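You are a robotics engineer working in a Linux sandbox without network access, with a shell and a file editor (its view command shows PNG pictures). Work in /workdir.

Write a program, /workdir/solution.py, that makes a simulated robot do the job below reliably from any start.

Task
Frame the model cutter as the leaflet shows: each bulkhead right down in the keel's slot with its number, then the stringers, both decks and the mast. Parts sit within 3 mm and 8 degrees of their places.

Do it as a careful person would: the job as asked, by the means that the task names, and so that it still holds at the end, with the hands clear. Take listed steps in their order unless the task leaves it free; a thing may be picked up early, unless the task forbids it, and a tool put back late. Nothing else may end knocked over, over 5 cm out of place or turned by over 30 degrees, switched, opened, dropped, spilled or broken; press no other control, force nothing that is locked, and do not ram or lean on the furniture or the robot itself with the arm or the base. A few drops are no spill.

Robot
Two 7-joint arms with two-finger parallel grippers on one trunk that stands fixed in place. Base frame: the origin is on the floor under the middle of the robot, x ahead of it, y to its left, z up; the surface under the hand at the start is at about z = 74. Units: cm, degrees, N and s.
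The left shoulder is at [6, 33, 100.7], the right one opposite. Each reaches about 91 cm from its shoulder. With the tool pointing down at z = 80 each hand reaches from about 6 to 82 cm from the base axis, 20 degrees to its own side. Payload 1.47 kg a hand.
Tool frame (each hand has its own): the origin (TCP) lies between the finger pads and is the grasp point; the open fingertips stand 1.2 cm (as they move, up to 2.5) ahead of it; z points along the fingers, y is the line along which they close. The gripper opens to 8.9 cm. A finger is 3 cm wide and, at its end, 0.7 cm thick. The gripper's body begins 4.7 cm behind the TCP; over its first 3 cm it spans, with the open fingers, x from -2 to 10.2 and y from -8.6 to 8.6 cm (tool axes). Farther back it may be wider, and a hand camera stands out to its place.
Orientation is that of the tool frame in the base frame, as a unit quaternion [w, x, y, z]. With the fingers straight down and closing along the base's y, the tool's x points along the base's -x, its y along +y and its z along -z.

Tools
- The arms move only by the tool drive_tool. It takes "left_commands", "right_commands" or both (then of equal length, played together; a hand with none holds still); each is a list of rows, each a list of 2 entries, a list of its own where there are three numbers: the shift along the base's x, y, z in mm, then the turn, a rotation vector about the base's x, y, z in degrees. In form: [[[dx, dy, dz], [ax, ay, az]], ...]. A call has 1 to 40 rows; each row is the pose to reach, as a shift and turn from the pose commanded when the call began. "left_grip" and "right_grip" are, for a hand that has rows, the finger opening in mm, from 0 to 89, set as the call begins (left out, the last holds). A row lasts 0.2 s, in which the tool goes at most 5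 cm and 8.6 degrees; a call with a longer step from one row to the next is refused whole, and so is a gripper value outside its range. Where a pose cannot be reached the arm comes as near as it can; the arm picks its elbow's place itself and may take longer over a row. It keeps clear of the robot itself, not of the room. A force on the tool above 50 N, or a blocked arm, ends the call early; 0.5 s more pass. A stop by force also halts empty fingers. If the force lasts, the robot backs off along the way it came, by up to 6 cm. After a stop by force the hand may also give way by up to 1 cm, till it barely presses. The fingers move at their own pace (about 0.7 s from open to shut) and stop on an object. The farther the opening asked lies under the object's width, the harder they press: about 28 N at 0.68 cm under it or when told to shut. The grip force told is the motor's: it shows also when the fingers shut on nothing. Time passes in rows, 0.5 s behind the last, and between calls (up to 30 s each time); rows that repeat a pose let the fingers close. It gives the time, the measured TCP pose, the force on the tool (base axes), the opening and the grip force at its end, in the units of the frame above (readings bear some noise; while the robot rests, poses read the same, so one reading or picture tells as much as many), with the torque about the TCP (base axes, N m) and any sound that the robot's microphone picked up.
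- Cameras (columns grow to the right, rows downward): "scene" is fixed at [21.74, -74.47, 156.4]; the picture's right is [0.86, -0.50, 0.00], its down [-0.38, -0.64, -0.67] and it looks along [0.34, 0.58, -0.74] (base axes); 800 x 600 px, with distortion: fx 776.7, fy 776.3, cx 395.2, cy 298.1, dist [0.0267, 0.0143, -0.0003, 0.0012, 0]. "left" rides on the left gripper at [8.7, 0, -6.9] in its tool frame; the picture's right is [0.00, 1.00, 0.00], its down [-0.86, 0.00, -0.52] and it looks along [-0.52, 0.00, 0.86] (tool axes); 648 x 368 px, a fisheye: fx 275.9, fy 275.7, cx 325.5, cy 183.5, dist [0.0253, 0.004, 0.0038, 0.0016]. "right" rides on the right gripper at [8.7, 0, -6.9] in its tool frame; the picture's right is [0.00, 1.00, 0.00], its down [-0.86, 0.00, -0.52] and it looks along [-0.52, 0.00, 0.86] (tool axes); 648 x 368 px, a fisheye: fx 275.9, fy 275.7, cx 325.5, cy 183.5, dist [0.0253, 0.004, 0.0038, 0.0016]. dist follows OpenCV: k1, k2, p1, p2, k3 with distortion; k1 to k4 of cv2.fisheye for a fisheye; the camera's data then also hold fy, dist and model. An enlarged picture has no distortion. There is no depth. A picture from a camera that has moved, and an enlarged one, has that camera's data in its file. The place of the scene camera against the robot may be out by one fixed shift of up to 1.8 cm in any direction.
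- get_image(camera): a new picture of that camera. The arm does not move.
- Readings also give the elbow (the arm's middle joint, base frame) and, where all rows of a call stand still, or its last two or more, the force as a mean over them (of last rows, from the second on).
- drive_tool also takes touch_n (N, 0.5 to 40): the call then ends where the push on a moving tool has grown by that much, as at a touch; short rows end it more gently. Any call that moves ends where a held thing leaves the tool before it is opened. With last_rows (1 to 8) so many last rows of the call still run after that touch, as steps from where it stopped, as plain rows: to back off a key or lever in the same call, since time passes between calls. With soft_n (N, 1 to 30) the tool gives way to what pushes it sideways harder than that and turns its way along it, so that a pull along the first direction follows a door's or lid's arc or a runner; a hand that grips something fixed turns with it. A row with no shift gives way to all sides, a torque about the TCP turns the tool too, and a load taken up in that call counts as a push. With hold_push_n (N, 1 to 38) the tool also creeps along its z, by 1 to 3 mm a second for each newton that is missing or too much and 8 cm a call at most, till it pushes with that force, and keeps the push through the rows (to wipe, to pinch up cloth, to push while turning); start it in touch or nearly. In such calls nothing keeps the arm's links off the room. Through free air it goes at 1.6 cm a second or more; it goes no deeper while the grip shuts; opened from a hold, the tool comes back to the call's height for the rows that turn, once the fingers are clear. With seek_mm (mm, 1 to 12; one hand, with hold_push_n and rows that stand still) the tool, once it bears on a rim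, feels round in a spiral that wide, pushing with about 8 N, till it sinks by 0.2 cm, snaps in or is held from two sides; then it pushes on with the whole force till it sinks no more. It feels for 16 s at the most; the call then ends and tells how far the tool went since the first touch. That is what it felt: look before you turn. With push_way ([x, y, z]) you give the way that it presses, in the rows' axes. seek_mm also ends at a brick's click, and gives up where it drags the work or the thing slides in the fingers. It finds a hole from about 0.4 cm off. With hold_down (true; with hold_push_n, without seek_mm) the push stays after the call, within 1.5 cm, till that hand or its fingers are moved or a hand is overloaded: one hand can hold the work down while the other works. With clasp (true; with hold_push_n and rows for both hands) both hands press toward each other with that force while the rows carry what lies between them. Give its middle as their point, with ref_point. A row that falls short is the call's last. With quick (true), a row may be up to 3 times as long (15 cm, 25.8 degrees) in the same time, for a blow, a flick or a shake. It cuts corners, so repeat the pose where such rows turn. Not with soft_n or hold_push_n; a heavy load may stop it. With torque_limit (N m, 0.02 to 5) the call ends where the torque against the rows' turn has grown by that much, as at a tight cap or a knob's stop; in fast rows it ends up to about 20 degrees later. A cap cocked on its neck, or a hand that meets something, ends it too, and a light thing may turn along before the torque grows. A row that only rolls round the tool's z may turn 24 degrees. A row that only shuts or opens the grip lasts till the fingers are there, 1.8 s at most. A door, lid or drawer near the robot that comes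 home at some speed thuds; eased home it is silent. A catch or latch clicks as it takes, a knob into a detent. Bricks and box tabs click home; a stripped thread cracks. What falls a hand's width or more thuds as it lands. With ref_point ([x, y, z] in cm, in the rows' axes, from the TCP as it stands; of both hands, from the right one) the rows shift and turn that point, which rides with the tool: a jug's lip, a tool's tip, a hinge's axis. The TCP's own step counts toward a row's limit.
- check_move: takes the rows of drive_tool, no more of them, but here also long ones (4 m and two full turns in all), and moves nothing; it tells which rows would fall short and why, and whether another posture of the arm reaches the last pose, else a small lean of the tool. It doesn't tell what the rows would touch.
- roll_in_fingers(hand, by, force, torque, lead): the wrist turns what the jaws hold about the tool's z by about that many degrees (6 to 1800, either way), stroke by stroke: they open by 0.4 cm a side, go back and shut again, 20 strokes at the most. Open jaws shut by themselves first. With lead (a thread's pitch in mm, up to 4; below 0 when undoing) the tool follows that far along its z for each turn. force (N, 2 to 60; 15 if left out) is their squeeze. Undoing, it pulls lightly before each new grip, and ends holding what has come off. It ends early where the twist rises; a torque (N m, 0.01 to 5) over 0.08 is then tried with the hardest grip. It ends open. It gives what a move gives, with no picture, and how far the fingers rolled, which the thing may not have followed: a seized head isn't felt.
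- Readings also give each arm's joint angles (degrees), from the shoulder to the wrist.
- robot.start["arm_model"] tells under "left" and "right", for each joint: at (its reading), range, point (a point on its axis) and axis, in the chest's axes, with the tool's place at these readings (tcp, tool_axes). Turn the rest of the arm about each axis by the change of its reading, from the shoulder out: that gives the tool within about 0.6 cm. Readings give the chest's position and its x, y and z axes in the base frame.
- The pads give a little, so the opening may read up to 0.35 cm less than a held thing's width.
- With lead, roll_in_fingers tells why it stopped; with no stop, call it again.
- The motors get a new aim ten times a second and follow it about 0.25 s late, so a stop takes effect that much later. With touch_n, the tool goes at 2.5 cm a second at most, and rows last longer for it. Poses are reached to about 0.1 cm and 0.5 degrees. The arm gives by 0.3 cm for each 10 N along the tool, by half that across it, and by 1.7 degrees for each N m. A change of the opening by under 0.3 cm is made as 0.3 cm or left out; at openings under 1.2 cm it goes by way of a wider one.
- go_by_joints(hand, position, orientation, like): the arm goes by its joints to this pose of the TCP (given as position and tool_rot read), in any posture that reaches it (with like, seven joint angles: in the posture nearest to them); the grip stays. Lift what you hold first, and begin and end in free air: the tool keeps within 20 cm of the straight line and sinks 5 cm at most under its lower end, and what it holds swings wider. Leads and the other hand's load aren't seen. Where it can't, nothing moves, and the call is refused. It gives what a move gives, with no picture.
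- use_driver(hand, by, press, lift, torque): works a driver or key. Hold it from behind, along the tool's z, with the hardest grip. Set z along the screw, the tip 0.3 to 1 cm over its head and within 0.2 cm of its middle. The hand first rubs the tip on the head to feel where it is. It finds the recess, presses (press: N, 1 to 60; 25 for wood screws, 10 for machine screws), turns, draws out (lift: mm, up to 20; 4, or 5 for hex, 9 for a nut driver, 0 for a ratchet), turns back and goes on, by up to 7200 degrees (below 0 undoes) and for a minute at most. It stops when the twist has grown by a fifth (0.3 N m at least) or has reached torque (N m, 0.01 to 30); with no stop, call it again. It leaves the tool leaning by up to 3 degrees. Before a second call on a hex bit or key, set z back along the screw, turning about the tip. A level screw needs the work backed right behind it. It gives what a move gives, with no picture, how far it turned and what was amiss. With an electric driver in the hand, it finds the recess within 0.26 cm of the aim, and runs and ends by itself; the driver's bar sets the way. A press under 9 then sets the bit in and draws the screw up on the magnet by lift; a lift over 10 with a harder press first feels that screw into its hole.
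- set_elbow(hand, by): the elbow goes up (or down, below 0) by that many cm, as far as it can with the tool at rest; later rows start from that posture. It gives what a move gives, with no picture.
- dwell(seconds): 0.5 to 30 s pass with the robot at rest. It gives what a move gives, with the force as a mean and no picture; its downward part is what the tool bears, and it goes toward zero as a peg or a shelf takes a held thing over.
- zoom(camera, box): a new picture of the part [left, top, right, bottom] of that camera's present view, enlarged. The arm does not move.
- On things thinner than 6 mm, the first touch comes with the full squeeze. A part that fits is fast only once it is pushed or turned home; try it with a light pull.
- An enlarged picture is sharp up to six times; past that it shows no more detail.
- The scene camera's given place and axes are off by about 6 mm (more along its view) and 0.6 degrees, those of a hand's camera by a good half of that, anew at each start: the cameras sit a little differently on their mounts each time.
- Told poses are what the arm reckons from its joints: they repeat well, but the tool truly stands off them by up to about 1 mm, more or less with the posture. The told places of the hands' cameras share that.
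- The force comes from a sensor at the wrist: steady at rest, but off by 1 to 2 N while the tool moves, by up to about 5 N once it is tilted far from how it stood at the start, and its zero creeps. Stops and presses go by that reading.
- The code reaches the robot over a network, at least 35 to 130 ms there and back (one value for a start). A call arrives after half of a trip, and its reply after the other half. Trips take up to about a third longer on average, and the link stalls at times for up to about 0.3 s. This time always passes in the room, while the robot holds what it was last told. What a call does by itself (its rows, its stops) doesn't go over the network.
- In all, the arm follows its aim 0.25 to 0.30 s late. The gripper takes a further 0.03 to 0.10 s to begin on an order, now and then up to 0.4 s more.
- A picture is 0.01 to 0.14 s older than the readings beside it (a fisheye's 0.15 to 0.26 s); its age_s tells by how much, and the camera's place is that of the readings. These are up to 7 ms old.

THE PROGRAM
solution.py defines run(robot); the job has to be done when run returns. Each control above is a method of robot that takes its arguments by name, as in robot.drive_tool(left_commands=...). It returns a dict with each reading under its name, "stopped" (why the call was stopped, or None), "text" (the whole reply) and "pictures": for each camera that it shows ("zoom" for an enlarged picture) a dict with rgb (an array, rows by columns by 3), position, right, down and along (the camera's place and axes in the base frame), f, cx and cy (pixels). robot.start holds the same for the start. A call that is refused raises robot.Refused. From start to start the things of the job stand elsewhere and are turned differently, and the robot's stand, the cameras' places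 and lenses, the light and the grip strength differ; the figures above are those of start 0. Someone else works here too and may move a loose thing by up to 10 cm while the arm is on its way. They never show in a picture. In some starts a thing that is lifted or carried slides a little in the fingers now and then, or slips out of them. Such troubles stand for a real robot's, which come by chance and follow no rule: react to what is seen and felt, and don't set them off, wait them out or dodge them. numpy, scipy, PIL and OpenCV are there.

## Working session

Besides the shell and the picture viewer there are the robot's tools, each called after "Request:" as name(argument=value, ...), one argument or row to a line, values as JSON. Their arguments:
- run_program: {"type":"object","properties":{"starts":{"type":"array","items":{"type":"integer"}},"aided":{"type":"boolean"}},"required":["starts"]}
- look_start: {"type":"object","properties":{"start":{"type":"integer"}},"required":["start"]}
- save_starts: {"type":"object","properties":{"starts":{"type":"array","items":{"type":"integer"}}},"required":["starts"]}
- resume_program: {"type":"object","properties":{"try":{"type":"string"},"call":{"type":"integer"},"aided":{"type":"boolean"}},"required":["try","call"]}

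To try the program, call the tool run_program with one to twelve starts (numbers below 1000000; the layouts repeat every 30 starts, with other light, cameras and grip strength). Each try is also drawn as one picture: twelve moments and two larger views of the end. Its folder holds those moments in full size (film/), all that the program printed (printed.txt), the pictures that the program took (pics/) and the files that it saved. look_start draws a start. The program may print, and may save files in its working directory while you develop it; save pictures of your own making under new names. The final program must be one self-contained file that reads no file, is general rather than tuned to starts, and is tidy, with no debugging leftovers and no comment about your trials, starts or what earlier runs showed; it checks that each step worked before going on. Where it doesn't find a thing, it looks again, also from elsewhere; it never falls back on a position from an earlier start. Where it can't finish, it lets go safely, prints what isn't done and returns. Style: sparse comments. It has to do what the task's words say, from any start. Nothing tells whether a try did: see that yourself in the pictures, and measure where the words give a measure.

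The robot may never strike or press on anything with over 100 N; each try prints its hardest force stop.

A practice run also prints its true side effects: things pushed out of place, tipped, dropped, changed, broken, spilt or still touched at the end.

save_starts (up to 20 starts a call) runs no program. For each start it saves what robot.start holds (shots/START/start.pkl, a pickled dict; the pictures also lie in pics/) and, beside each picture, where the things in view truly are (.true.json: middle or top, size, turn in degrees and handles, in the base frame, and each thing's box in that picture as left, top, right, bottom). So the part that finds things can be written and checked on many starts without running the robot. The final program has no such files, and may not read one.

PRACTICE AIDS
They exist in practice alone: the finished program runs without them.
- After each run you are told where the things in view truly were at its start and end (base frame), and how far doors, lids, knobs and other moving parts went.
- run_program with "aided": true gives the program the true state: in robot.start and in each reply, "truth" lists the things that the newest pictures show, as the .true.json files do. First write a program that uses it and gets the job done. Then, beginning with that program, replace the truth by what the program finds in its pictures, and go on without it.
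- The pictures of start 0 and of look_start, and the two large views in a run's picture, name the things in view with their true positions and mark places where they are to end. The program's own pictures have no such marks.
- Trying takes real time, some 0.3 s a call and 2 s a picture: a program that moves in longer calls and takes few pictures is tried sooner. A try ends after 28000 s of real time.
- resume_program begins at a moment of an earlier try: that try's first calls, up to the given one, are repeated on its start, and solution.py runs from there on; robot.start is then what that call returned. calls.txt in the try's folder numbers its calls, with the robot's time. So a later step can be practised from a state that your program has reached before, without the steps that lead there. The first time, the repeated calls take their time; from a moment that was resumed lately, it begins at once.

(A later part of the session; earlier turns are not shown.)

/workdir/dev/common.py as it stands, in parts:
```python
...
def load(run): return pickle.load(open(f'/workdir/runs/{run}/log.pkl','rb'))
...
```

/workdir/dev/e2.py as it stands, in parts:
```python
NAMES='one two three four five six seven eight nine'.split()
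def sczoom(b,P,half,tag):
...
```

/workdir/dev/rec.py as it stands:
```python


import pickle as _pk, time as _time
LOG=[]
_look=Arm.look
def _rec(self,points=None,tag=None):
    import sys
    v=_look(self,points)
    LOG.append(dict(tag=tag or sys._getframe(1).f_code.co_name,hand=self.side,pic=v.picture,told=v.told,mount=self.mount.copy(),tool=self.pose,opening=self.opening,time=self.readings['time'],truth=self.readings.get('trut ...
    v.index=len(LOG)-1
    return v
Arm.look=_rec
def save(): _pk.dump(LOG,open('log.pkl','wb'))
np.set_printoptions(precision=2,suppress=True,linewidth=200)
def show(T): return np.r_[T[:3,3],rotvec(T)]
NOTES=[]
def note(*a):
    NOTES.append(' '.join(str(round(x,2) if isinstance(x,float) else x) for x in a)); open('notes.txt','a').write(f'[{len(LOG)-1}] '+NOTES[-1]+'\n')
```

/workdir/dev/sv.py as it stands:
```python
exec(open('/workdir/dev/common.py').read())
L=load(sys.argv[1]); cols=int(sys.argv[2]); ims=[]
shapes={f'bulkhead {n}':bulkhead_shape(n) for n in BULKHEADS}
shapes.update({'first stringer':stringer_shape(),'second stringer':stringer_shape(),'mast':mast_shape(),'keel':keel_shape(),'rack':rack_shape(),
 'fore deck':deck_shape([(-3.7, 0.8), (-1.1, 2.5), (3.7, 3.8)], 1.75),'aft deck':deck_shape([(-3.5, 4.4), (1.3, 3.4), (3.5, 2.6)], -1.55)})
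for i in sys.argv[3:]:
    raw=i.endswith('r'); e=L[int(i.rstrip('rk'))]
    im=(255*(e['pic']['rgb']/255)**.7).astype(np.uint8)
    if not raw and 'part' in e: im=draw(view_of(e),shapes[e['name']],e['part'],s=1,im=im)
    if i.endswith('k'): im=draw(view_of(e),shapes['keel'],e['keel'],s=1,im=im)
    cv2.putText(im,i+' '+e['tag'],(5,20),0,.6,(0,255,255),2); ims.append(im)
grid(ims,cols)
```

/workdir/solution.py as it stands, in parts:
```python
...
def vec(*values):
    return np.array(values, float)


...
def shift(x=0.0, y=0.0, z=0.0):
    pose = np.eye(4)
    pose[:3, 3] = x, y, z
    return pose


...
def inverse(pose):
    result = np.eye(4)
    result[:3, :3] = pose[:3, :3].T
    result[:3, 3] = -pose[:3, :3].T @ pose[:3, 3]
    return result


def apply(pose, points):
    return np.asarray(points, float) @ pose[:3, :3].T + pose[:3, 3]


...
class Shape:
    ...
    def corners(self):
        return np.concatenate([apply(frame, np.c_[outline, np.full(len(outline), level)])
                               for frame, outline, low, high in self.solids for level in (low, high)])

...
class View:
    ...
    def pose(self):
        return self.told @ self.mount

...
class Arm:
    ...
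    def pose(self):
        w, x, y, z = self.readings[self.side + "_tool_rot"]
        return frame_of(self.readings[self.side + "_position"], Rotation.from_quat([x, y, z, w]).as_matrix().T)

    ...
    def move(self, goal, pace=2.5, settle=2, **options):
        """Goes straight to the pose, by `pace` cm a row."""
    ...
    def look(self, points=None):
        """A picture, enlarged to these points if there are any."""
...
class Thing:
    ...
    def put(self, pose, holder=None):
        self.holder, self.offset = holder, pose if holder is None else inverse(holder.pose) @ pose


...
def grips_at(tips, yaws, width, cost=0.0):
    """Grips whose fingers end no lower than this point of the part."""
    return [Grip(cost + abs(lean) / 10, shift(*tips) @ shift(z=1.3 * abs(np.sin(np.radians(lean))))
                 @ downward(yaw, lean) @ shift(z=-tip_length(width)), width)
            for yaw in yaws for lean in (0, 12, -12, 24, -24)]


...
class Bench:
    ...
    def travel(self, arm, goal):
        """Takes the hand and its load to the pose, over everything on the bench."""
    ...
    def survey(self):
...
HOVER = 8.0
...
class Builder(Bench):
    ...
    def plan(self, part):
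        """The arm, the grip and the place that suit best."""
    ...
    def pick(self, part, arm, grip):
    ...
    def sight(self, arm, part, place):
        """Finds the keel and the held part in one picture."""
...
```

View /workdir/start0/pics/000_scene.png

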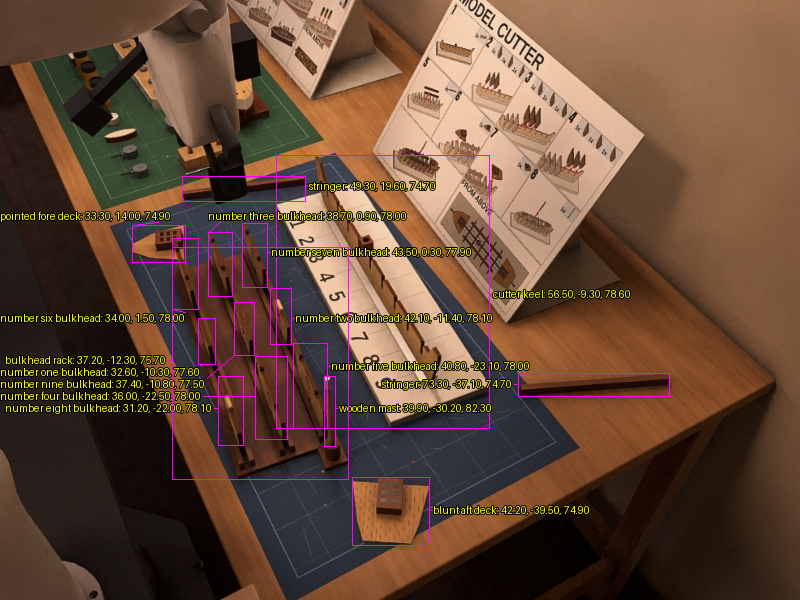

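```bash
cd /workdir && ls runs runs/014_start4 && cat runs/014_start4/printed.txt && cat runs/014_start1/notes.txt | head -120 && python3 -c "
import json
d=json.load(open('shots/0/pics/000_scene.true.json'))
for t in d['things']: print({k:v for k,v in t.items() if k!='box'})
"
```

```text
runs:
002_start1
004_start2
005_start29
006_start24
007_start17
008_start0
008_start1
008_start13
008_start14
008_start16
008_start22
008_start24
008_start27
008_start3
008_start5
008_start7
008_start8
009_start16
009_start22
010_start16
011_start0
012_start0
013_start16
013_start24
014_start0
014_start1
014_start2
014_start3
014_start4
014_start5
014_start6
014_start7

runs/014_start4:
calls.txt
film
film.png
log.pkl
notes.txt
pics
printed.txt
solution.py
TROUBLE the bulkhead 5 does not go in
68 pics 389.5 31
[20] keel [ 62.57 -15.53  74.    -0.    -0.   -95.51]
[20] rack [ 44.81 -15.72  74.     0.     0.   -89.92]
[20] first stringer [70.53 17.52 74.    0.    0.   -5.47]
[20] second stringer [ 64.44 -46.23  74.     0.     0.   -16.73]
[20] fore deck [38.74 10.23 74.    0.    0.   36.1 ]
[20] aft deck [ 39.3  -42.75  74.     0.     0.    -6.65]
[20] mast [ 49.63 -34.72  74.8    0.     0.   -89.92]
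[20] PLAN bulkhead 1 right 0.0 174
[21] locate bulkhead 1 0.78 [ 0.01  0.03  0.   -0.    0.03 -0.21]
[21] grip None 0.52 [ 0.03  0.02  0.01  0.24 -0.12 -0.2 ] [0.  0.3 0.4]
[22] held bulkhead 1 0.9 [-0.01  0.02 -0.02  0.02  0.02 -0.03]
[22]   keel 0.97 [-0.01 -0.14  0.01 -0.08  0.01 -0.06]
[23] held bulkhead 1 0.88 [-0.01  0.01 -0.03 -0.01  0.03  0.02]
[23]   keel 0.97 [-0.01  0.01 -0.01  0.02 -0.01 -0.03]
[23]   push [0. 0.] [ 0.02 -0.01  0.03 -0.11  0.19 -0.04] [-0.2  0.2  0.6] stopped in row 36 (right hand): the force on the tool change
[24] SEATED bulkhead 1 1.0 [ 0.01 -0.01  0.02  0.    0.02 -0.19]
[24] PLAN bulkhead 2 right 0.0 174
[25] locate bulkhead 2 0.78 [-0.04  0.03  0.    0.02 -0.02  0.16]
[25] grip None 0.48 [-0.03  0.04  0.04  0.02 -0.14  0.1 ] [0.  0.1 0.2]
[26] held bulkhead 2 0.96 [-0.03  0.01  0.   -0.04  0.32  0.11]
[26]   keel 0.96 [0.   0.03 0.01 0.01 0.02 0.04]
[27] held bulkhead 2 0.85 [-0.02  0.01 -0.   -0.04  0.27  0.12]
[27]   keel 0.96 [ 0.   -0.    0.01 -0.01  0.    0.05]
[27]   push [0. 0.] [ 0.01  0.01  0.01 -0.1   0.2   0.11] [ 0.2 -0.1  0.5] stopped in row 40 (right hand): the force on the tool change
[28] SEATED bulkhead 2 0.97 [ 0.01  0.01  0.01  0.01 -0.01 -0.05]
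[28] PLAN bulkhead 3 right 0.0 174
[29] locate bulkhead 3 0.86 [ 0.03 -0.01  0.01 -0.01  0.09  0.04]
[29] grip None 0.48 [-0.01 -0.03 -0.06  0.01  0.09 -0.03] [0.1 0.1 0. ]
[30] held bulkhead 3 0.89 [-0.01  0.01 -0.06 -0.01  0.15  0.12]
[30]   keel 0.97 [-0.    0.02 -0.02  0.03  0.   -0.03]
[31] held bulkhead 3 0.93 [ 0.    0.01 -0.06 -0.02  0.2   0.14]
[31]   keel 0.93 [ 0.01  0.01 -0.01 -0.01 -0.02 -0.02]
[31]   push [0. 0.] [ 0.02 -0.03  0.05  0.   -0.26  0.26] [0.1 0.  0.6] stopped in row 12 (right hand): the force on the tool change
[32] SEATED bulkhead 3 0.88 [-0.02 -0.01  0.02  0.01 -0.01  0.09]
[32] PLAN bulkhead 4 right 1.5 174
[33] locate bulkhead 4 0.87 [-0.01 -0.03  0.   -0.   -0.01  0.05]
[33] grip None 0.52 [-0.02 -0.03  0.03  0.16  0.01 -0.11] [0.3 0.4 0.4]
[34] held bulkhead 4 0.73 [-0.01  0.   -0.01 -0.04  0.16  0.14]
[34]   keel 0.96 [ 0.02  0.   -0.    0.   -0.02 -0.  ]
[35] held bulkhead 4 0.75 [-0.01  0.   -0.01 -0.02  0.17  0.21]
[35]   keel 0.94 [ 0.    0.01  0.03  0.01  0.01 -0.02]
[35]   push [0. 0.] [0.01 0.03 0.01 0.02 0.02 0.08] [0.5 0.  0.6] stopped in row 12 (right hand): the force on the tool change
[36] SEATED bulkhead 4 0.91 [ 0.01  0.    0.01  0.02  0.01 -0.03]
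[36] PLAN bulkhead 5 right 1.5 174
[37] locate bulkhead 5 0.89 [-0.02 -0.06 -0.    0.    0.04 -0.02]
[37] grip None 0.48 [-0.01  0.03 -0.04 -0.08  0.2  -0.08] [0.3 0.3 0.2]
[38] held bulkhead 5 0.73 [-0.    0.01 -0.01 -0.05 -0.09  0.19]
[38]   keel 0.96 [-0.03  0.   -0.03 -0.02  0.    0.04]
[39] held bulkhead 5 0.77 [ 0.02  0.   -0.04 -0.04  0.01  0.23]
[39]   keel 0.95 [ 0.01  0.02  0.01  0.02  0.01 -0.03]
[39]   push [0. 0.] [-0.02  0.02  0.03 -0.19 -0.16  0.05] [0.4 0.4 0.2] stopped in row 12 (right hand): the force on the tool change
[40] SEATED bulkhead 5 0.88 [ 0.01 -0.    0.    0.    0.   -0.04]
[40] PLAN bulkhead 6 right 0.0 174
[41] locate bulkhead 6 0.89 [ 0.05 -0.03  0.01  0.    0.08  0.04]
[41] grip None 0.52 [ 0.   -0.01  0.01  0.08  0.32  0.16] [0.2 0.1 0.3]
[42] held bulkhead 6 0.93 [-0.01  0.01 -0.02 -0.   -0.1   0.14]
[42]   keel 0.96 [-0.03 -0.01  0.01 -0.02  0.01  0.01]
[43] held bulkhead 6 0.92 [-0.01  0.01 -0.03 -0.   -0.05  0.17]
[43]   keel 0.97 [ 0.01  0.01 -0.01  0.03 -0.02  0.  ]
[43]   push [0. 0.] [-0.02 -0.    0.02 -0.11 -0.03  0.21] [0.4 0.  0.4] stopped in row 12 (right hand): the force on the tool change
[44] SEATED bulkhead 6 0.89 [-0.01  0.01  0.   -0.01 -0.01  0.04]
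[44] PLAN bulkhead 7 right 0.0 174
[45] locate bulkhead 7 0.87 [-0.03 -0.04  0.01 -0.01  0.09  0.03]
[45] grip None 0.48 [ 0.01 -0.02 -0.02  0.09  0.17 -0.19] [0.4 0.2 0.2]
[46] held bulkhead 7 0.87 [ 0.01  0.01 -0.01 -0.   -0.13  0.09]
[46]   keel 0.96 [-0.02  0.04  0.02 -0.02  0.03 -0.01]
[47] held bulkhead 7 0.9 [ 0.01  0.01 -0.01 -0.01 -0.19  0.11]
[47]   keel 0.97 [ 0.02  0.   -0.01  0.01 -0.02 -0.03]
[47]   push [0. 0.] [-0.03 -0.01  0.02 -0.1  -0.01 -0.15] [ 0.  -0.2  0.1] stopped in row 11 (right hand): the force on the tool change
[48] SEATED bulkhead 7 0.87 [-0.02 -0.01  0.01  0.01 -0.   -0.32]
[48] PLAN bulkhead 8 right 0.0 -6
[49] locate bulkhead 8 0.94 [ 0.02 -0.07  0.   -0.01  0.02  0.05]
[49] grip None 0.48 [-0.04 -0.03 -0.02 -0.01  0.14 -0.04] [0.4 0.1 0. ]
[50] held bulkhead 8 0.92 [-0.02  0.01 -0.03 -0.02 -0.09  0.13]
[50]   keel 0.97 [ 0.02  0.02 -0.01  0.05  0.02  0.05]
[51] held bulkhead 8 0.93 [-0.02  0.01 -0.02 -0.03 -0.12  0.13]
[51]   keel 0.97 [ 0.02  0.01  0.01  0.   -0.01 -0.01]
[51]   push [0. 0.] [-0.04 -0.01  0.03  0.27 -0.12  0.13] [0.6 0.1 0.2] stopped in row 39 (right hand): the force on the tool change
[52] SEATED bulkhead 8 0.96 [-0.01  0.02  0.    0.   -0.04 -0.05]
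[52] PLAN bulkhead 9 right 0.0 -6
[53] locate bulkhead 9 0.81 [ 0.03 -0.02  0.01 -0.   -0.04  0.22]
[53] grip None 0.48 [ 0.   -0.02 -0.03 -0.    0.2   0.04] [0.1 0.  0.1]
[54] held bulkhead 9 0.83 [ 0.01  0.02 -0.   -0.   -0.05 -0.02]
[54]   keel 0.97 [-0.01  0.   -0.   -0.01  0.02  0.02]
[55] held bulkhead 9 0.89 [ 0.01  0.02  0.   -0.   -0.08 -0.01]
[55]   keel 0.99 [-0.    0.03  0.01  0.01 -0.   -0.03]
[55]   push [0. 0.] [-0.01 -0.02  0.01 -0.08 -0.09 -0.06] [ 0.2 -0.2  0.2] stopped in row 35 (right hand): the force on the tool change
[56] SEATED bulkhead 9 0.99 [-0.01 -0.02  0.    0.   -0.12 -0.26]
[56] PLAN first stringer left 1.5 -96
[61] locate first stringer 0.92 [-0.12 -0.03 -0.   -0.   -0.    0.19]
[61] grip None 0.8 [-0.02  0.04  0.04  0.01  0.11 -0.  ] [-0.2  0.6 -0.3]
[62] held first stringer 0.85 [-0.   -0.02 -0.01 -0.   -0.12 -0.02]
[62]   keel 0.96 [-0.01  0.01 -0.02 -0.01 -0.01  0.02]
[63] held first stringer 0.83 [-0.   -0.01 -0.01  0.01 -0.13 -0.07]
[63]   keel 0.91 [ 0.01 -0.    0.03 -0.   -0.   -0.01]
[63]   push [0. 0.] [ 0.08  0.    0.02  0.04 -0.18  0.12] [-0.6  0.5  0. ] stopped in row 15 (left hand): the force on the tool changed
[64] SEATED first stringer 0.77 [ 0.01 -0.   -0.01  0.   -0.11  0.07]
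[64] PLAN second stringer right 0.5 -95
[65] locate second stringer 1.0 [ 0.02  0.03 -0.   -0.    0.    0.07]
[65] grip None 0.8 [-0.01  0.02  0.03 -0.08  0.24  0.02] [ 0.2 -0.1  0.2]
[66] held second stringer 0.96 [-0.1   0.02  0.02  0.   -0.14  0.12]
[66]   keel 0.96 [-0.03 -0.05 -0.01 -0.02  0.   -0.33]
[67] held second stringer 0.98 [-0.1   0.02 -0.03  0.   -0.12  0.14]
[67]   keel 0.97 [-0.02  0.    0.    0.    0.   -0.02]
[67]   push [0. 0.] [ 0.01  0.09 -0.01  0.29 -0.1  -0.06] [-0.1  0.   1.1] stopped in row 15 (right hand): the force on the tool change
[68] SEATED second stringer 0.89 [ 0.01  0.01 -0.01 -0.03 -0.15 -0.06]
[68] PLAN fore deck right 0.0 -96
[69] locate fore deck 0.98 [-0.17  0.06 -0.01 -0.01 -0.03  0.04]
[69] grip None 2.8 [-0.01  0.06 -0.03 -0.14  0.05  0.04] [ 0.3 -0.1  0. ]
[70] held fore deck 0.98 [ 0.02  0.01 -0.03  0.02  0.05  0.15]
[70]   keel 0.99 [ 0.06 -0.04 -0.01 -0.01 -0.02  0.03]
[71] held fore deck 0.98 [ 0.02  0.01 -0.03  0.02  0.09  0.14]
[71]   keel 1.0 [-0.05  0.04  0.03  0.02  0.03  0.12]
[71]   push [0. 0.] [-0.04  0.04 -0.01 -0.04 -0.02  0.11] [ 0.3 -0.2  0.9] stopped in row 14 (right hand): the force on the tool change
[72] SEATED fore deck 1.0 [-0.04  0.06  0.   -0.07 -0.09  0.19]
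[72] PLAN aft deck right 0.0 -95
[73] locate aft deck 0.98 [ 0.07 -0.07 -0.   -0.08 -0.04  0.01]
[73] grip None 2.8 [-0.03  0.02 -0.02 -0.14  0.2   0.13] [0.  0.3 0. ]
[74] held aft deck 0.9 [-0.01  0.   -0.01  0.03  0.06  0.04]
[74]   keel 0.94 [ 0.01  0.07 -0.02 -0.   -0.   -0.15]
{'name': 'cutter keel', 'centre': [56.5, -9.3, 78.6], 'size': [43.0, 13.6, 9.2], 'yaw': -95.0, 'tilt': 0, 'foot_top_z': [74.0, 83.2]}
{'name': 'number one bulkhead', 'centre': [32.6, -10.3, 77.6], 'size': [4.8, 0.5, 5.6], 'yaw': -97.0, 'tilt': 0, 'foot_top_z': [74.8, 80.4]}
{'name': 'number two bulkhead', 'centre': [42.1, -11.4, 78.1], 'size': [7.2, 0.5, 6.7], 'yaw': -97.0, 'tilt': 0, 'foot_top_z': [74.8, 81.5]}
{'name': 'number three bulkhead', 'centre': [38.7, 0.9, 78.0], 'size': [9.0, 0.5, 6.4], 'yaw': -97.0, 'tilt': 0, 'foot_top_z': [74.8, 81.2]}
{'name': 'number four bulkhead', 'centre': [36.0, -22.5, 78.0], 'size': [10.0, 0.5, 6.4], 'yaw': -97.0, 'tilt': 0, 'foot_top_z': [74.8, 81.2]}
{'name': 'number five bulkhead', 'centre': [40.8, -23.1, 78.0], 'size': [10.6, 0.5, 6.4], 'yaw': -97.0, 'tilt': 0, 'foot_top_z': [74.8, 81.2]}
{'name': 'number six bulkhead', 'centre': [34.0, 1.5, 78.0], 'size': [10.3, 0.5, 6.4], 'yaw': -97.0, 'tilt': 0, 'foot_top_z': [74.8, 81.2]}
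{'name': 'number seven bulkhead', 'centre': [43.5, 0.3, 77.9], 'size': [9.6, 0.5, 6.3], 'yaw': -97.0, 'tilt': 0, 'foot_top_z': [74.8, 81.1]}
{'name': 'number eight bulkhead', 'centre': [31.2, -22.0, 78.1], 'size': [8.4, 0.5, 6.6], 'yaw': -97.0, 'tilt': 0, 'foot_top_z': [74.8, 81.4]}
{'name': 'number nine bulkhead', 'centre': [37.4, -10.8, 77.5], 'size': [6.6, 0.5, 5.5], 'yaw': -97.0, 'tilt': 0, 'foot_top_z': [74.8, 80.3]}
{'name': 'stringer', 'centre': [49.3, 19.6, 74.7], 'size': [19.0, 0.8, 1.4], 'yaw': -17.0, 'tilt': 0, 'foot_top_z': [74.0, 75.4]}
{'name': 'stringer', 'centre': [73.3, -37.1, 74.7], 'size': [19.0, 0.8, 1.4], 'yaw': -24.0, 'tilt': 0, 'foot_top_z': [74.0, 75.4]}
{'name': 'pointed fore deck', 'centre': [33.3, 14.0, 74.9], 'size': [7.4, 7.6, 1.8], 'yaw': -19.0, 'tilt': 0, 'foot_top_z': [74.0, 75.8]}
{'name': 'blunt aft deck', 'centre': [42.2, -39.5, 74.9], 'size': [7.0, 8.8, 1.8], 'yaw': -123.0, 'tilt': 0, 'foot_top_z': [74.0, 75.8]}
{'name': 'wooden mast', 'centre': [39.9, -30.2, 82.3], 'size': [0.8, 0.8, 15.0], 'yaw': 83.0, 'tilt': 0, 'foot_top_z': [74.8, 89.8]}
{'name': 'bulkhead rack', 'centre': [37.2, -12.3, 75.7], 'size': [37.9, 12.4, 3.4], 'yaw': -97.0, 'tilt': 0, 'foot_top_z': [74.0, 77.4]}
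```

```bash
cd /workdir && tail -n 48 runs/014_start4/notes.txt | cut -c1-170 | head -24; echo ....; tail -n 12 runs/014_start7/notes.txt | cut -c1-170; echo ...; tail -n 6 runs/013_start16/notes.txt | cut -c1-170; tail -n 12 runs/014_start7/calls.txt | cut -c1-220; tail -n 8 runs/013_start16/calls.txt | cut -c1-220; for s in 0 1 2 3 5 6; do echo $s; awk '/held/{ $1=$1; print }' runs/014_start$s/notes.txt | python3 -c "
import sys,re
for l in sys.stdin:
    v=[float(x) for x in re.findall(r'\[([^\]]*)\]',l)[1].split()]
    if abs(v[2])>.15: print(l.strip())
"; done
```

```text
[48]   push [0.14 0.  ] [ 0.14 -0.02  2.02 -0.1   0.07  0.02] [0.2 0.  0.3] stopped in row 8 (right hand): the force on the tool changed
[49] held bulkhead 5 0.49 [ 0.04 -0.02  2.    0.01  0.05 -0.1 ]
[49]   keel 0.84 [ 0.   -0.01  0.    0.01 -0.   -0.03]
[49]   push [0.07 0.12] [ 0.04  0.12  1.91  0.23  0.18 -0.04] [ 0.3 -0.6  0.1] stopped in row 8 (right hand): the force on the tool changed
[50] held bulkhead 5 0.35 [ 0.07 -0.04  1.98 -0.02 -0.06 -0.2 ]
[50]   keel 0.9 [-0.02 -0.03  0.   -0.    0.    0.03]
[50]   push [-0.07  0.12] [-0.04  0.12  1.95 -0.22 -0.15  0.03] [ 0.  -0.4  0.2] stopped in row 8 (right hand): the force on the tool changed
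[51] held bulkhead 5 0.32 [ 0.09 -0.03  1.96 -0.   -0.07 -0.23]
[51]   keel 0.92 [ 0.    0.03  0.    0.01 -0.   -0.03]
[51]   push [-0.14  0.  ] [-0.13  0.02  1.94  0.35  0.06 -0.37] [ 0.2 -0.6  0.2] stopped in row 8 (right hand): the force on the tool changed
[52] held bulkhead 5 0.19 [-0.   -0.13 -0.07  0.04 -0.03  0.03]
[52]   keel 0.89 [ 0.01 -0.   -0.01  0.    0.    0.07]
[52]   push [-0.07 -0.12] [-0.09 -0.11  4.   -0.39  0.    0.11] [-0.3 -0.3  0.1] stopped in row 8 (right hand): the force on the tool changed
[53] held bulkhead 5 0.45 [-0.   -0.01  1.96 -0.06  0.01 -0.09]
[53]   keel 0.87 [-0.   -0.    0.01  0.   -0.   -0.08]
[53]   push [ 0.07 -0.12] [ 0.09 -0.09  1.95 -0.17 -0.08  0.3 ] [0.3 0.3 0.1] stopped in row 8 (right hand): the force on the tool changed
[54] held bulkhead 5 0.32 [-0.1  -0.01  1.82 -0.06 -0.03 -0.12]
[54]   keel 0.83 [-0.01 -0.01 -0.01 -0.    0.    0.03]
[54]   push [0.28 0.  ] [ 0.25 -0.02  2.12  0.28 -0.02 -0.16] [ 0.  -0.1  0.2] stopped in row 8 (right hand): the force on the tool changed
[55] held bulkhead 5 0.5 [ 0.09 -0.01  1.94  0.11 -0.01 -0.04]
[55]   keel 0.9 [ 0.03  0.02  0.01 -0.01 -0.   -0.03]
[55]   push [0.23 0.16] [0.21 0.12 1.97 0.01 0.01 0.14] [ 0.5 -0.7  0.5] stopped in row 8 (right hand): the force on the tool changed
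[56] held bulkhead 5 0.34 [ 0.02 -0.04  2.05  0.02  0.29 -0.16]
[56]   keel 0.88 [-0.04 -0.03 -0.    0.   -0.    0.01]
....
[28] held bulkhead 2 0.43 [ 0.1  -0.08  0.62 -0.19 -0.05 -0.04]
[28]   keel 0.96 [-0.03 -0.   -0.01  0.02 -0.01 -0.01]
[28]   push [0. 0.] [-0.03  0.01  3.04 -0.2   0.02 -0.14] [-0.1  0.2  0. ] stopped in row 17 (right hand): the force on the tool change
[29] held bulkhead 2 0.39 [ 0.1  -0.09  0.52  0.05  0.07  0.05]
[29]   keel 0.96 [-0.01  0.07  0.05  0.03  0.06  0.05]
[29]   push [0. 0.] [ 0.07  0.03  1.23  0.1  -0.02  0.19] [-0.3 -0.1  0.5] stopped in row 23 (right hand): the force on the tool change
[30] held bulkhead 2 0.66 [-0.1   0.02  1.77 -0.11 -0.05 -0.07]
[30]   keel 0.94 [ 0.02 -0.05 -0.05 -0.06 -0.06 -0.  ]
[31] SEATED bulkhead 2 0.88 [-0.01  0.01  0.01  0.07  0.07 -0.03]
[31] PLAN bulkhead 3 right 0.0 179
[32] locate bulkhead 3 0.84 [ 0.03 -0.04  0.01  0.09  0.04  0.03]
[32] grip None 0.52 [ 0.05  0.   -0.07 -0.09 -0.12  0.18] [-0.2  0.   0.5]
...
[38]   keel 0.99 [ 0.   -0.01 -0.   -0.01 -0.01  0.02]
[38]   push [0. 0.] [-0.04 -0.02  0.02 -0.04  0.07 -0.07] [-0.2 -0.2  1.1] stopped in row 36 (right hand): the force on the tool change
[39] SEATED bulkhead 1 1.0 [-0.   -0.02  0.02  0.01  0.02 -0.04]
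[39] PLAN bulkhead 2 right 0.0 -178
[40] locate bulkhead 2 0.97 [-0.04 -0.01  0.01 -0.    0.05  0.06]
[40] grip None 0.48 [-0.02  0.    0.01  0.    0.22 -0.09] [ 0.5 -0.4  0.8]
100 170.1 s drive_tool
101 171.1 s drive_tool
102 171.1 s zoom
103 173.9 s drive_tool
104 176.8 s drive_tool
105 178.1 s drive_tool
106 181.0 s drive_tool
107 182.5 s drive_tool
108 188.7 s go_by_joints
109 188.8 s get_image
110 188.9 s get_image
111 189.0 s get_image
117 190.1 s zoom
118 192.9 s drive_tool
119 195.9 s drive_tool
120 197.1 s drive_tool
121 199.3 s drive_tool
122 199.4 s get_image
123 199.5 s get_image
124 199.5 s get_image
0
[71] held first stringer 0.81 [-0. -0.03 0.38 -0.01 -0.06 -0.04]
1
2
3
5
6awk: fatal: cannot open file `runs/014_start6/notes.txt' for reading: No such file or directory
```

```bash
cd /workdir && grep -n "held\|PLAN\|push\|SEATED" runs/014_start4/notes.txt | cut -c1-150 | head -36; echo ....; grep -n "held\|PLAN\|push\|SEATED" runs/014_start7/notes.txt | cut -c1-150; python3 dev/sv.py 014_start4 3 41r 42r 43r 44r 47r 50r
```

```text
8:[19] PLAN bulkhead 1 right 0.0 -177
11:[21] held bulkhead 1 0.7 [-0.   -0.01  0.01 -0.02 -0.02  0.04]
13:[22] held bulkhead 1 0.77 [-0.01 -0.01  0.    0.06  0.05  0.06]
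15:[22]   push [0. 0.] [-0.04 -0.03  0.01  0.13 -0.19  0.2 ] [-0.2  0.   0.4] stopped in row 36 (right hand): the force on the tool change
16:[23] SEATED bulkhead 1 0.86 [-0.01 -0.01  0.01  0.07  0.    0.23]
17:[23] PLAN bulkhead 2 right 0.0 -177
20:[25] held bulkhead 2 0.77 [-0.02 -0.01 -0.    0.11 -0.24 -0.01]
22:[26] held bulkhead 2 0.71 [-0.08 -0.01  0.45  0.07  0.09 -0.06]
24:[26]   push [0. 0.] [-0.02 -0.02 -0.04  0.05 -0.24 -0.01] [ 0.2 -0.3  0.1] stopped in row 10 (right hand): the force on the tool change
25:[27] SEATED bulkhead 2 0.8 [ 0.01 -0.02 -0.    0.04  0.06 -0.  ]
26:[27] PLAN bulkhead 3 right 0.0 -177
29:[29] held bulkhead 3 0.67 [-0.01 -0.   -0.02  0.12 -0.08 -0.02]
31:[30] held bulkhead 3 0.65 [-0.02 -0.01 -0.02  0.07 -0.09  0.  ]
33:[30]   push [0. 0.] [-0.02 -0.06  0.03  0.28 -0.05 -0.23] [-0.1 -0.1  0.1] stopped in row 12 (right hand): the force on the tool change
34:[31] SEATED bulkhead 3 0.79 [-0.02 -0.01  0.    0.29  0.   -0.19]
35:[31] PLAN bulkhead 4 right 1.5 -177
38:[33] held bulkhead 4 0.54 [-0.06 -0.    0.44  0.15 -0.14  0.01]
40:[34] held bulkhead 4 0.51 [-0.09 -0.01  0.44  0.13  0.3  -0.04]
42:[34]   push [0. 0.] [ 0.03 -0.03  2.    0.33 -0.03  0.25] [ 0.4 -0.4  0.7] stopped in row 27 (right hand): the force on the tool change
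43:[35] held bulkhead 4 0.49 [-0.05 -0.01  0.39  0.13 -0.09 -0.06]
45:[35]   push [0. 0.] [ 0.    0.05  2.09 -0.47 -0.17 -0.19] [ 0.2 -0.7  0.4] stopped in row 8 (right hand): the force on the tool changed
46:[36] held bulkhead 4 0.57 [-0.05 -0.    0.38  0.11  0.15 -0.01]
48:[36]   push [0.14 0.  ] [ 0.15 -0.03  2.07  0.13  0.28 -0.28] [-0.2 -0.1  0.7] stopped in row 8 (right hand): the force on the tool changed
49:[37] held bulkhead 4 0.51 [-0.07 -0.01  0.47  0.12 -0.23 -0.03]
51:[37]   push [0.07 0.12] [ 0.1   0.06  2.01  0.01 -0.21  0.24] [ 0.5 -1.5  0.1] stopped in row 8 (right hand): the force on the tool changed
52:[38] held bulkhead 4 0.43 [ 0.11  0.    0.4  -0.01  0.15  0.11]
54:[38]   push [-0.07  0.12] [-0.07  0.08  2.07 -0.21  0.09 -0.15] [-0.2 -1.8  0. ] stopped in row 8 (right hand): the force on the tool changed
55:[39] held bulkhead 4 0.46 [-0.06 -0.01  0.44  0.05  0.05  0.03]
57:[39]   push [-0.14  0.  ] [-0.2   0.09  2.04 -0.16 -0.15  0.14] [ 0.1 -1.2  0.3] stopped in row 7 (right hand): the force on the tool changed
58:[40] held bulkhead 4 0.41 [-0.1  -0.01  0.53  0.05 -0.21  0.  ]
60:[40]   push [-0.07 -0.12] [-0.04 -0.05  1.93  0.2   0.16 -0.22] [0.3 0.2 0.8] stopped in row 8 (right hand): the force on the tool changed
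61:[41] held bulkhead 4 0.57 [-0.1  -0.01  0.44  0.13  0.23 -0.08]
63:[41]   push [ 0.07 -0.12] [ 0.07 -0.09  2.02  0.33  0.02  0.35] [0.4 1.3 0.3] stopped in row 8 (right hand): the force on the tool changed
64:[42] held bulkhead 4 0.55 [-0.01  0.    0.34  0.03 -0.05 -0.12]
66:[42]   push [0.28 0.  ] [ 0.23 -0.    0.76 -0.04 -0.37  0.08] [0.6 0.5 0.6] stopped in row 18 (right hand): the force on the tool change
67:[43] SEATED bulkhead 4 0.78 [-0.01  0.   -0.   -0.23 -0.16 -0.47]
....
8:[21] PLAN bulkhead 1 right 0.0 179
11:[23] held bulkhead 1 0.78 [-0.    0.02 -0.01  0.09 -0.07  0.01]
13:[24] held bulkhead 1 0.76 [-0.    0.02 -0.01  0.09 -0.1   0.03]
15:[24]   push [0. 0.] [ 0.01 -0.03  0.01  0.07 -0.04 -0.13] [-0.2  0.   0.3] stopped in row 36 (right hand): the force on the tool change
16:[25] SEATED bulkhead 1 0.93 [-0.01 -0.02  0.02  0.   -0.02 -0.23]
17:[25] PLAN bulkhead 2 right 0.0 179
20:[27] held bulkhead 2 0.5 [ 0.1  -0.08  0.6  -0.18 -0.08 -0.06]
22:[28] held bulkhead 2 0.43 [ 0.1  -0.08  0.62 -0.19 -0.05 -0.04]
24:[28]   push [0. 0.] [-0.03  0.01  3.04 -0.2   0.02 -0.14] [-0.1  0.2  0. ] stopped in row 17 (right hand): the force on the tool change
25:[29] held bulkhead 2 0.39 [ 0.1  -0.09  0.52  0.05  0.07  0.05]
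27:[29]   push [0. 0.] [ 0.07  0.03  1.23  0.1  -0.02  0.19] [-0.3 -0.1  0.5] stopped in row 23 (right hand): the force on the tool change
28:[30] held bulkhead 2 0.66 [-0.1   0.02  1.77 -0.11 -0.05 -0.07]
30:[31] SEATED bulkhead 2 0.88 [-0.01  0.01  0.01  0.07  0.07 -0.03]
31:[31] PLAN bulkhead 3 right 0.0 179
```

View /workdir/dev/m.png

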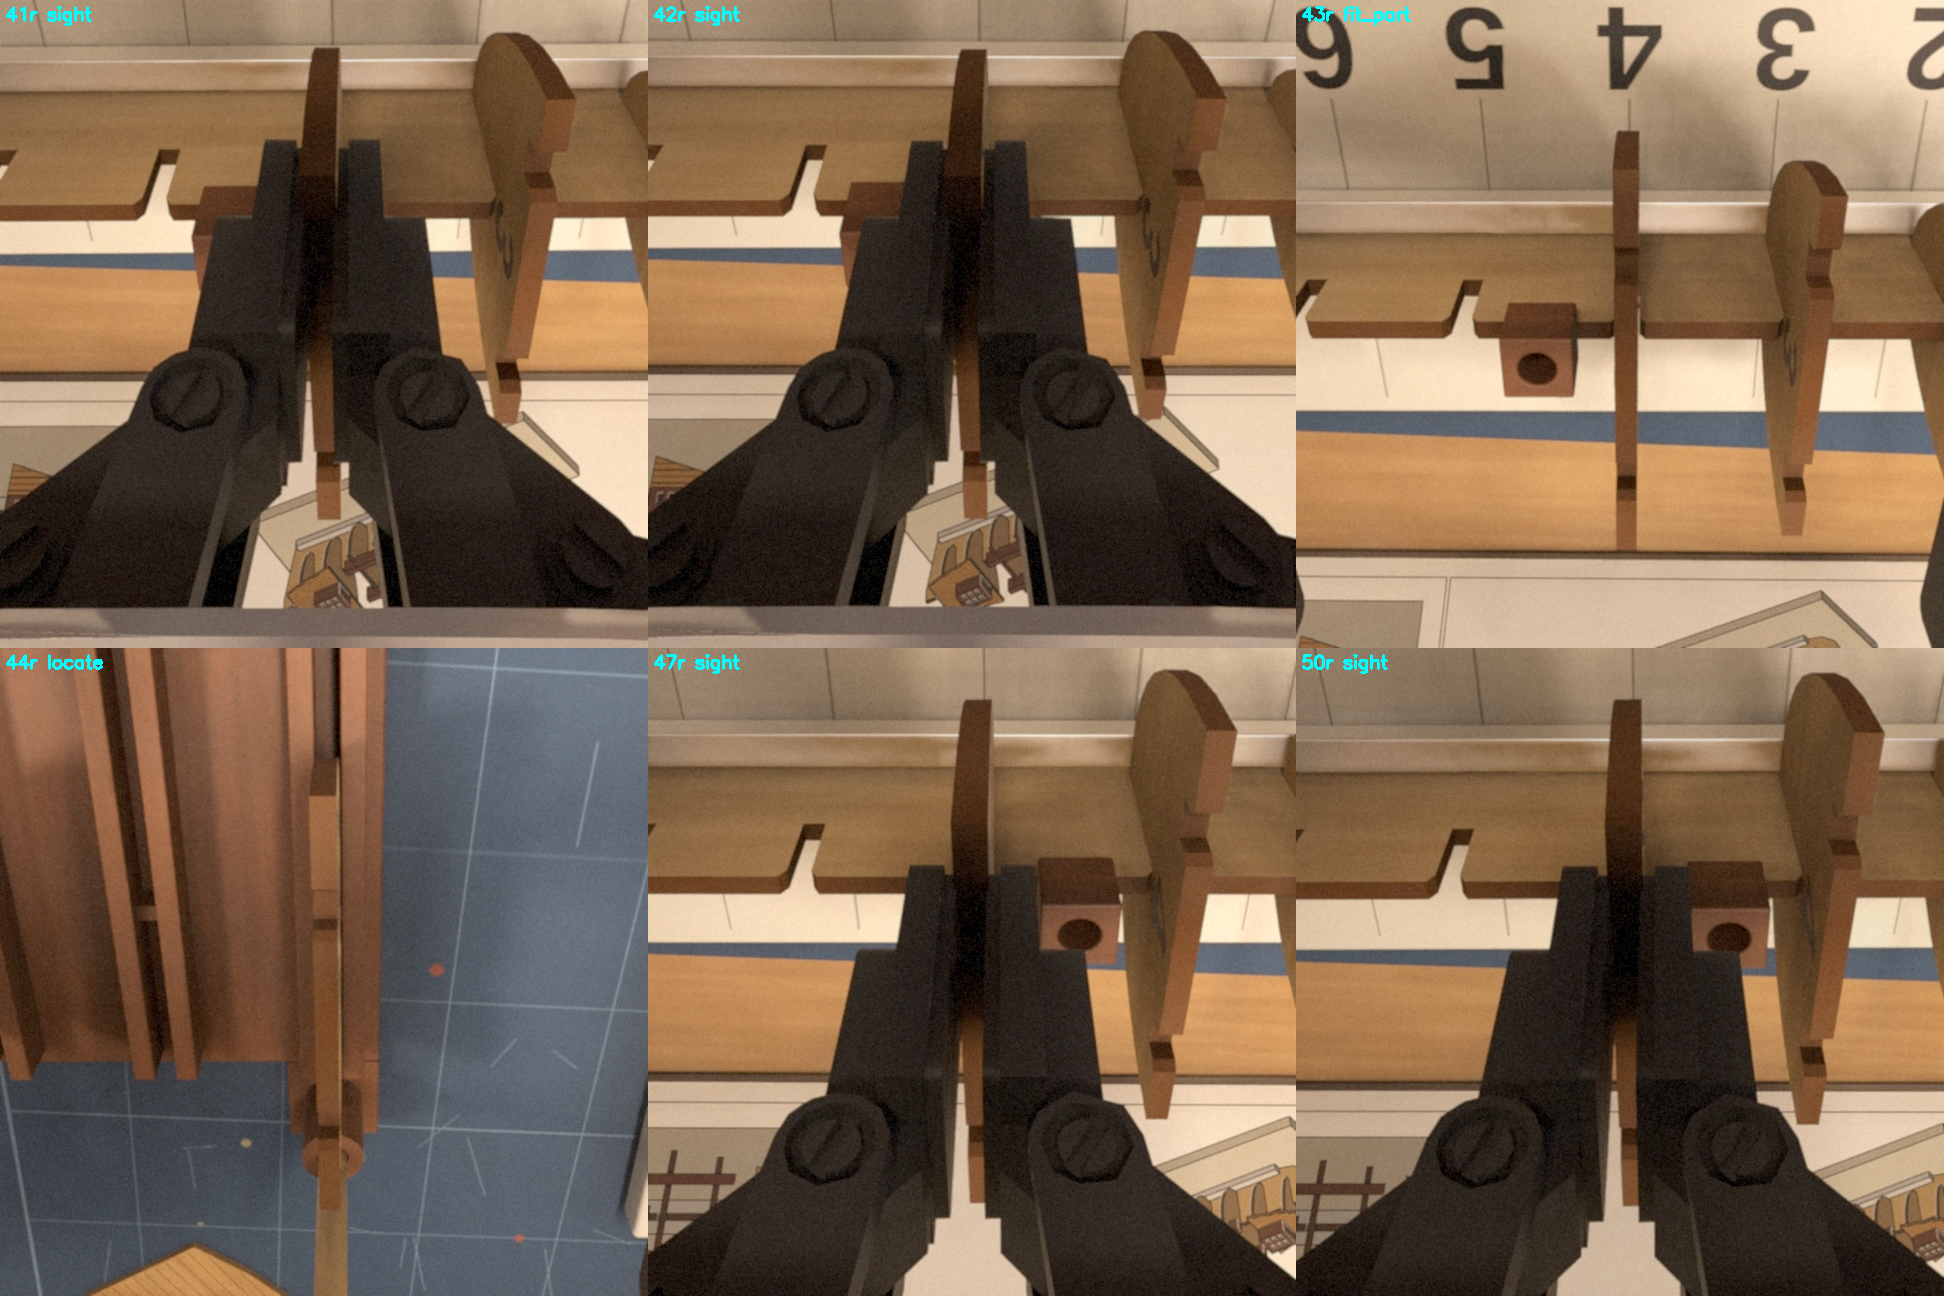

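```bash
cd /workdir && cat > dev/e8.py <<'EOF'
OFF=vec(0,0)
WORDS='one two three four five six seven eight nine'.split()
def true_of(arm,part):
    for t in arm.readings.get('truth') or []:
        if WORDS[int(part.name[-1])-1] in t['name']: return t
def run(robot):
    b=Builder(robot); t0=_time.process_time()
    try:
        b.survey()
        for n,part in enumerate(b.bulkheads,1):
            depth=1.9 if n in (4,5) else 3.3
            part.grips=grips_at((0,0,-1.0),(0,180),.5)
            arm,grip,place=b.plan(part)
            grip=grip._replace(tool=shift(z=1-depth)@grip.tool)
            b.pick(part,arm,grip)
            def tell(tag):
                v=arm.look(apply(part.pose,part.shape.corners()*1.5)); t=true_of(arm,part)
                c=apply(part.pose,(part.shape.corners().min(0)+part.shape.corners().max(0))/2)
                note(n,tag,round(arm.readings['time'],1),arm.opening,t and (np.array(t['centre'])-c,t['tilt'],t['size']))
                LOG[-1].update(part=part.pose,name=part.name)
            tell('lifted')
            over=lambda up: shift(z=up)@b.keel.pose@place@inverse(part.offset)
            try: b.travel(arm,over(HOVER))
            except Trouble as t: note('T',t)
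            tell('hover')
            if not arm.holding:
                part.offset=None; part.holder=None; arm.grip(8.9); arm.look(); continue
            try: b.sight(arm,part,place)
            except Trouble as t: note('T',t)
            arm.move(over(5.2),touch_n=5); tell('low')
            arm.move(over(1.5 if n in (4,5) else 1.25),pace=.13,touch_n=8); tell('pushed')
            arm.grip(1.3); part.put(b.keel.pose@place,b.keel); arm.move(shift(z=6)@arm.aim,pace=.7); arm.grip(8.9); tell('released')
    except Trouble as t:
        print('TROUBLE',t)
    finally:
        save(); print(len(LOG),'pics',b.right.readings['time'],round(_time.process_time()-t0))
EOF
cat src/*.py dev/rec.py dev/e8.py > solution.py
```

```text
(no output)
```

Request:
run_program(
  starts=[4,7,16],
  aided=true,
)

```text
start 4: the program ran to its end; ended at 220 s after 125 calls; force stops 0; side effects: none; picture: runs/015_start4/film.png
truly, at the start (base frame, cm): cutter keel middle [57.0, -16.6, 78.6], turned -87.0 degrees; number one bulkhead middle [30.3, -15.2, 77.6], turned -87.0 degrees; number two bulkhead middle [39.9, -14.6, 78.1], turned -87.0 degrees; number three bulkhead middle [34.4, -3.1, 78.0], turned -87.0 degrees; number four bulkhead middle [35.8, -26.7, 78.0], turned -87.0 degrees; number five bulkhead middle [40.5, -26.4, 78.0], turned -87.0 degrees; number six bulkhead middle [29.6, -3.4, 78.0], turned -87.0 degrees; number seven bulkhead middle [39.2, -2.8, 77.9], turned -87.0 degrees; number eight bulkhead middle [31.0, -26.9, 78.1], turned -87.0 degrees; number nine bulkhead middle [35.1, -14.9, 77.5], turned -87.0 degrees; stringer middle [68.0, 9.5, 74.7], turned 12.0 degrees; stringer middle [62.5, -43.0, 74.7], turned -179.0 degrees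; pointed fore deck middle [43.9, 13.6, 74.9], turned 89.0 degrees; blunt aft deck middle [36.2, -45.4, 74.9], turned 126.0 degrees; wooden mast middle [41.0, -33.6, 82.3], turned 93.0 degrees; mast middle [44.4, 24.8, 80.5], turned -90.0 degrees
truly, at the end (base frame, cm): cutter keel middle [57.0, -16.6, 78.6], turned -87.0 degrees; number one bulkhead middle [56.3, -0.6, 80.4], turned -177.0 degrees; number two bulkhead middle [56.5, -4.6, 80.4], turned -177.0 degrees; number three bulkhead middle [56.7, -8.6, 80.0], turned -177.0 degrees; number four bulkhead middle [35.8, -26.7, 78.0], turned -87.0 degrees; number five bulkhead middle [40.5, -26.4, 78.0], turned -87.0 degrees; number six bulkhead middle [29.6, -3.4, 78.0], turned -87.0 degrees; number seven bulkhead middle [39.2, -2.9, 77.9], turned -87.0 degrees; number eight bulkhead middle [31.0, -27.0, 78.1], turned -87.0 degrees; number nine bulkhead middle [35.1, -14.9, 77.5], turned -87.0 degrees; stringer middle [68.0, 9.5, 74.7], turned 12.0 degrees; stringer middle [62.5, -43.0, 74.7], turned -179.0 degrees; pointed fore deck middle [43.9, 13.6, 74.9], turned 89.0 degrees; blunt aft deck middle [36.2, -45.4, 74.9], turned 126.0 degrees; wooden mast middle [41.0, -33.6, 82.3], turned 93.0 degrees; bulkhead rack middle [35.2, -16.4, 75.7], turned -87.0 degrees
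TROUBLE no hand can take the bulkhead 4 to its place
41 pics 219.4 25

start 7: the program ran to its end; ended at 203 s after 120 calls; force stops 0; side effects: none; picture: runs/015_start7/film.png
truly, at the start (base frame, cm): cutter keel middle [57.8, -21.6, 78.6], turned -90.0 degrees; number one bulkhead middle [34.8, -20.8, 77.6], turned -91.0 degrees; number two bulkhead middle [44.4, -21.0, 78.1], turned -91.0 degrees; number three bulkhead middle [39.9, -9.1, 78.0], turned -91.0 degrees; number four bulkhead middle [39.4, -32.7, 78.0], turned -91.0 degrees; number five bulkhead middle [44.2, -32.8, 78.0], turned -91.0 degrees; number six bulkhead middle [35.1, -9.0, 78.0], turned -91.0 degrees; number seven bulkhead middle [44.7, -9.2, 77.9], turned -91.0 degrees; number eight bulkhead middle [34.6, -32.6, 78.1], turned -91.0 degrees; number nine bulkhead middle [39.6, -20.9, 77.5], turned -91.0 degrees; stringer middle [53.2, 11.3, 74.7], turned 169.0 degrees; stringer middle [63.9, -47.1, 74.7], turned 9.0 degrees; pointed fore deck middle [35.3, 4.6, 74.9], turned 28.0 degrees; blunt aft deck middle [37.6, -52.3, 74.9], turned -82.0 degrees; wooden mast middle [44.0, -40.0, 82.3], turned 89.0 degrees; mast middle [44.4, 19.8, 80.5], turned -90.0 degrees
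truly, at the end (base frame, cm): cutter keel middle [57.8, -21.6, 78.6], turned -90.0 degrees; number one bulkhead middle [58.0, -5.6, 80.4], turned -179.0 degrees; number two bulkhead middle [57.9, -9.7, 80.4], turned -180.0 degrees; number three bulkhead middle [57.9, -13.6, 80.0], turned 179.0 degrees; number four bulkhead middle [39.4, -32.7, 78.0], turned -91.0 degrees; number five bulkhead middle [44.2, -32.8, 78.0], turned -91.0 degrees; number six bulkhead middle [35.1, -9.0, 78.0], turned -91.0 degrees; number seven bulkhead middle [44.7, -9.2, 77.9], turned -91.0 degrees; number eight bulkhead middle [34.6, -32.6, 78.1], turned -91.0 degrees; number nine bulkhead middle [39.6, -20.9, 77.5], turned -91.0 degrees; stringer middle [53.2, 11.3, 74.7], turned 169.0 degrees; stringer middle [63.9, -47.1, 74.7], turned 9.0 degrees; pointed fore deck middle [35.3, 4.6, 74.9], turned 28.0 degrees; blunt aft deck middle [37.6, -52.3, 74.9], turned -82.0 degrees; wooden mast middle [44.0, -40.0, 82.3], turned 89.0 degrees; cutter leaflet middle [79.8, -11.6, 87.3], turned -90.0 degrees
TROUBLE no hand can take the bulkhead 4 to its place
43 pics 202.5 23

start 16: the program ran to its end; ended at 135 s after 97 calls; force stops 0; side effects: none; picture: runs/015_start16/film.png
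truly, at the start (base frame, cm): cutter keel middle [51.6, -16.7, 78.6], turned -88.0 degrees; number one bulkhead middle [25.9, -14.5, 77.6], turned -92.0 degrees; number two bulkhead middle [35.5, -14.9, 78.1], turned -92.0 degrees; number three bulkhead middle [31.1, -2.9, 78.0], turned -92.0 degrees; number four bulkhead middle [30.3, -26.5, 78.0], turned -92.0 degrees; number five bulkhead middle [35.1, -26.7, 78.0], turned -92.0 degrees; number six bulkhead middle [26.3, -2.8, 78.0], turned -92.0 degrees; number seven bulkhead middle [35.8, -3.1, 77.9], turned -92.0 degrees; number eight bulkhead middle [25.5, -26.3, 78.1], turned -92.0 degrees; number nine bulkhead middle [30.7, -14.7, 77.5], turned -92.0 degrees; stringer middle [42.0, 17.0, 74.7], turned -11.0 degrees; stringer middle [49.4, -44.2, 74.7], turned 0.0 degrees; pointed fore deck middle [26.5, 12.4, 74.9], turned -174.0 degrees; blunt aft deck middle [27.0, -41.2, 74.9], turned -97.0 degrees; wooden mast middle [34.8, -33.8, 82.3], turned 88.0 degrees; mast middle [39.4, 24.8, 80.5], turned -90.0 degrees
truly, at the end (base frame, cm): cutter keel middle [51.6, -16.7, 78.6], turned -88.0 degrees; number one bulkhead middle [25.9, -14.5, 77.6], turned -92.0 degrees; number two bulkhead middle [35.5, -14.9, 78.1], turned -92.0 degrees; number three bulkhead middle [31.1, -2.9, 78.0], turned -92.0 degrees; number four bulkhead middle [30.3, -26.5, 78.0], turned -92.0 degrees; number five bulkhead middle [35.1, -26.7, 78.0], turned -92.0 degrees; number six bulkhead middle [26.3, -2.8, 78.0], turned -92.0 degrees; number seven bulkhead middle [35.8, -3.1, 77.9], turned -92.0 degrees; number eight bulkhead middle [25.5, -26.3, 78.1], turned -92.0 degrees; number nine bulkhead middle [30.7, -14.7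, 77.5], turned -92.0 degrees; stringer middle [42.0, 17.0, 74.7], turned -11.0 degrees; stringer middle [49.4, -44.2, 74.7], turned 0.0 degrees; pointed fore deck middle [26.5, 12.4, 74.9], turned -174.0 degrees; blunt aft deck middle [27.0, -41.2, 74.9], turned -97.0 degrees; wooden mast middle [34.8, -33.8, 82.3], turned 88.0 degrees; bulkhead rack middle [30.6, -16.2, 75.7], turned -92.0 degrees
TROUBLE the bulkhead 1 is not where it was
38 pics 135.4 39
```

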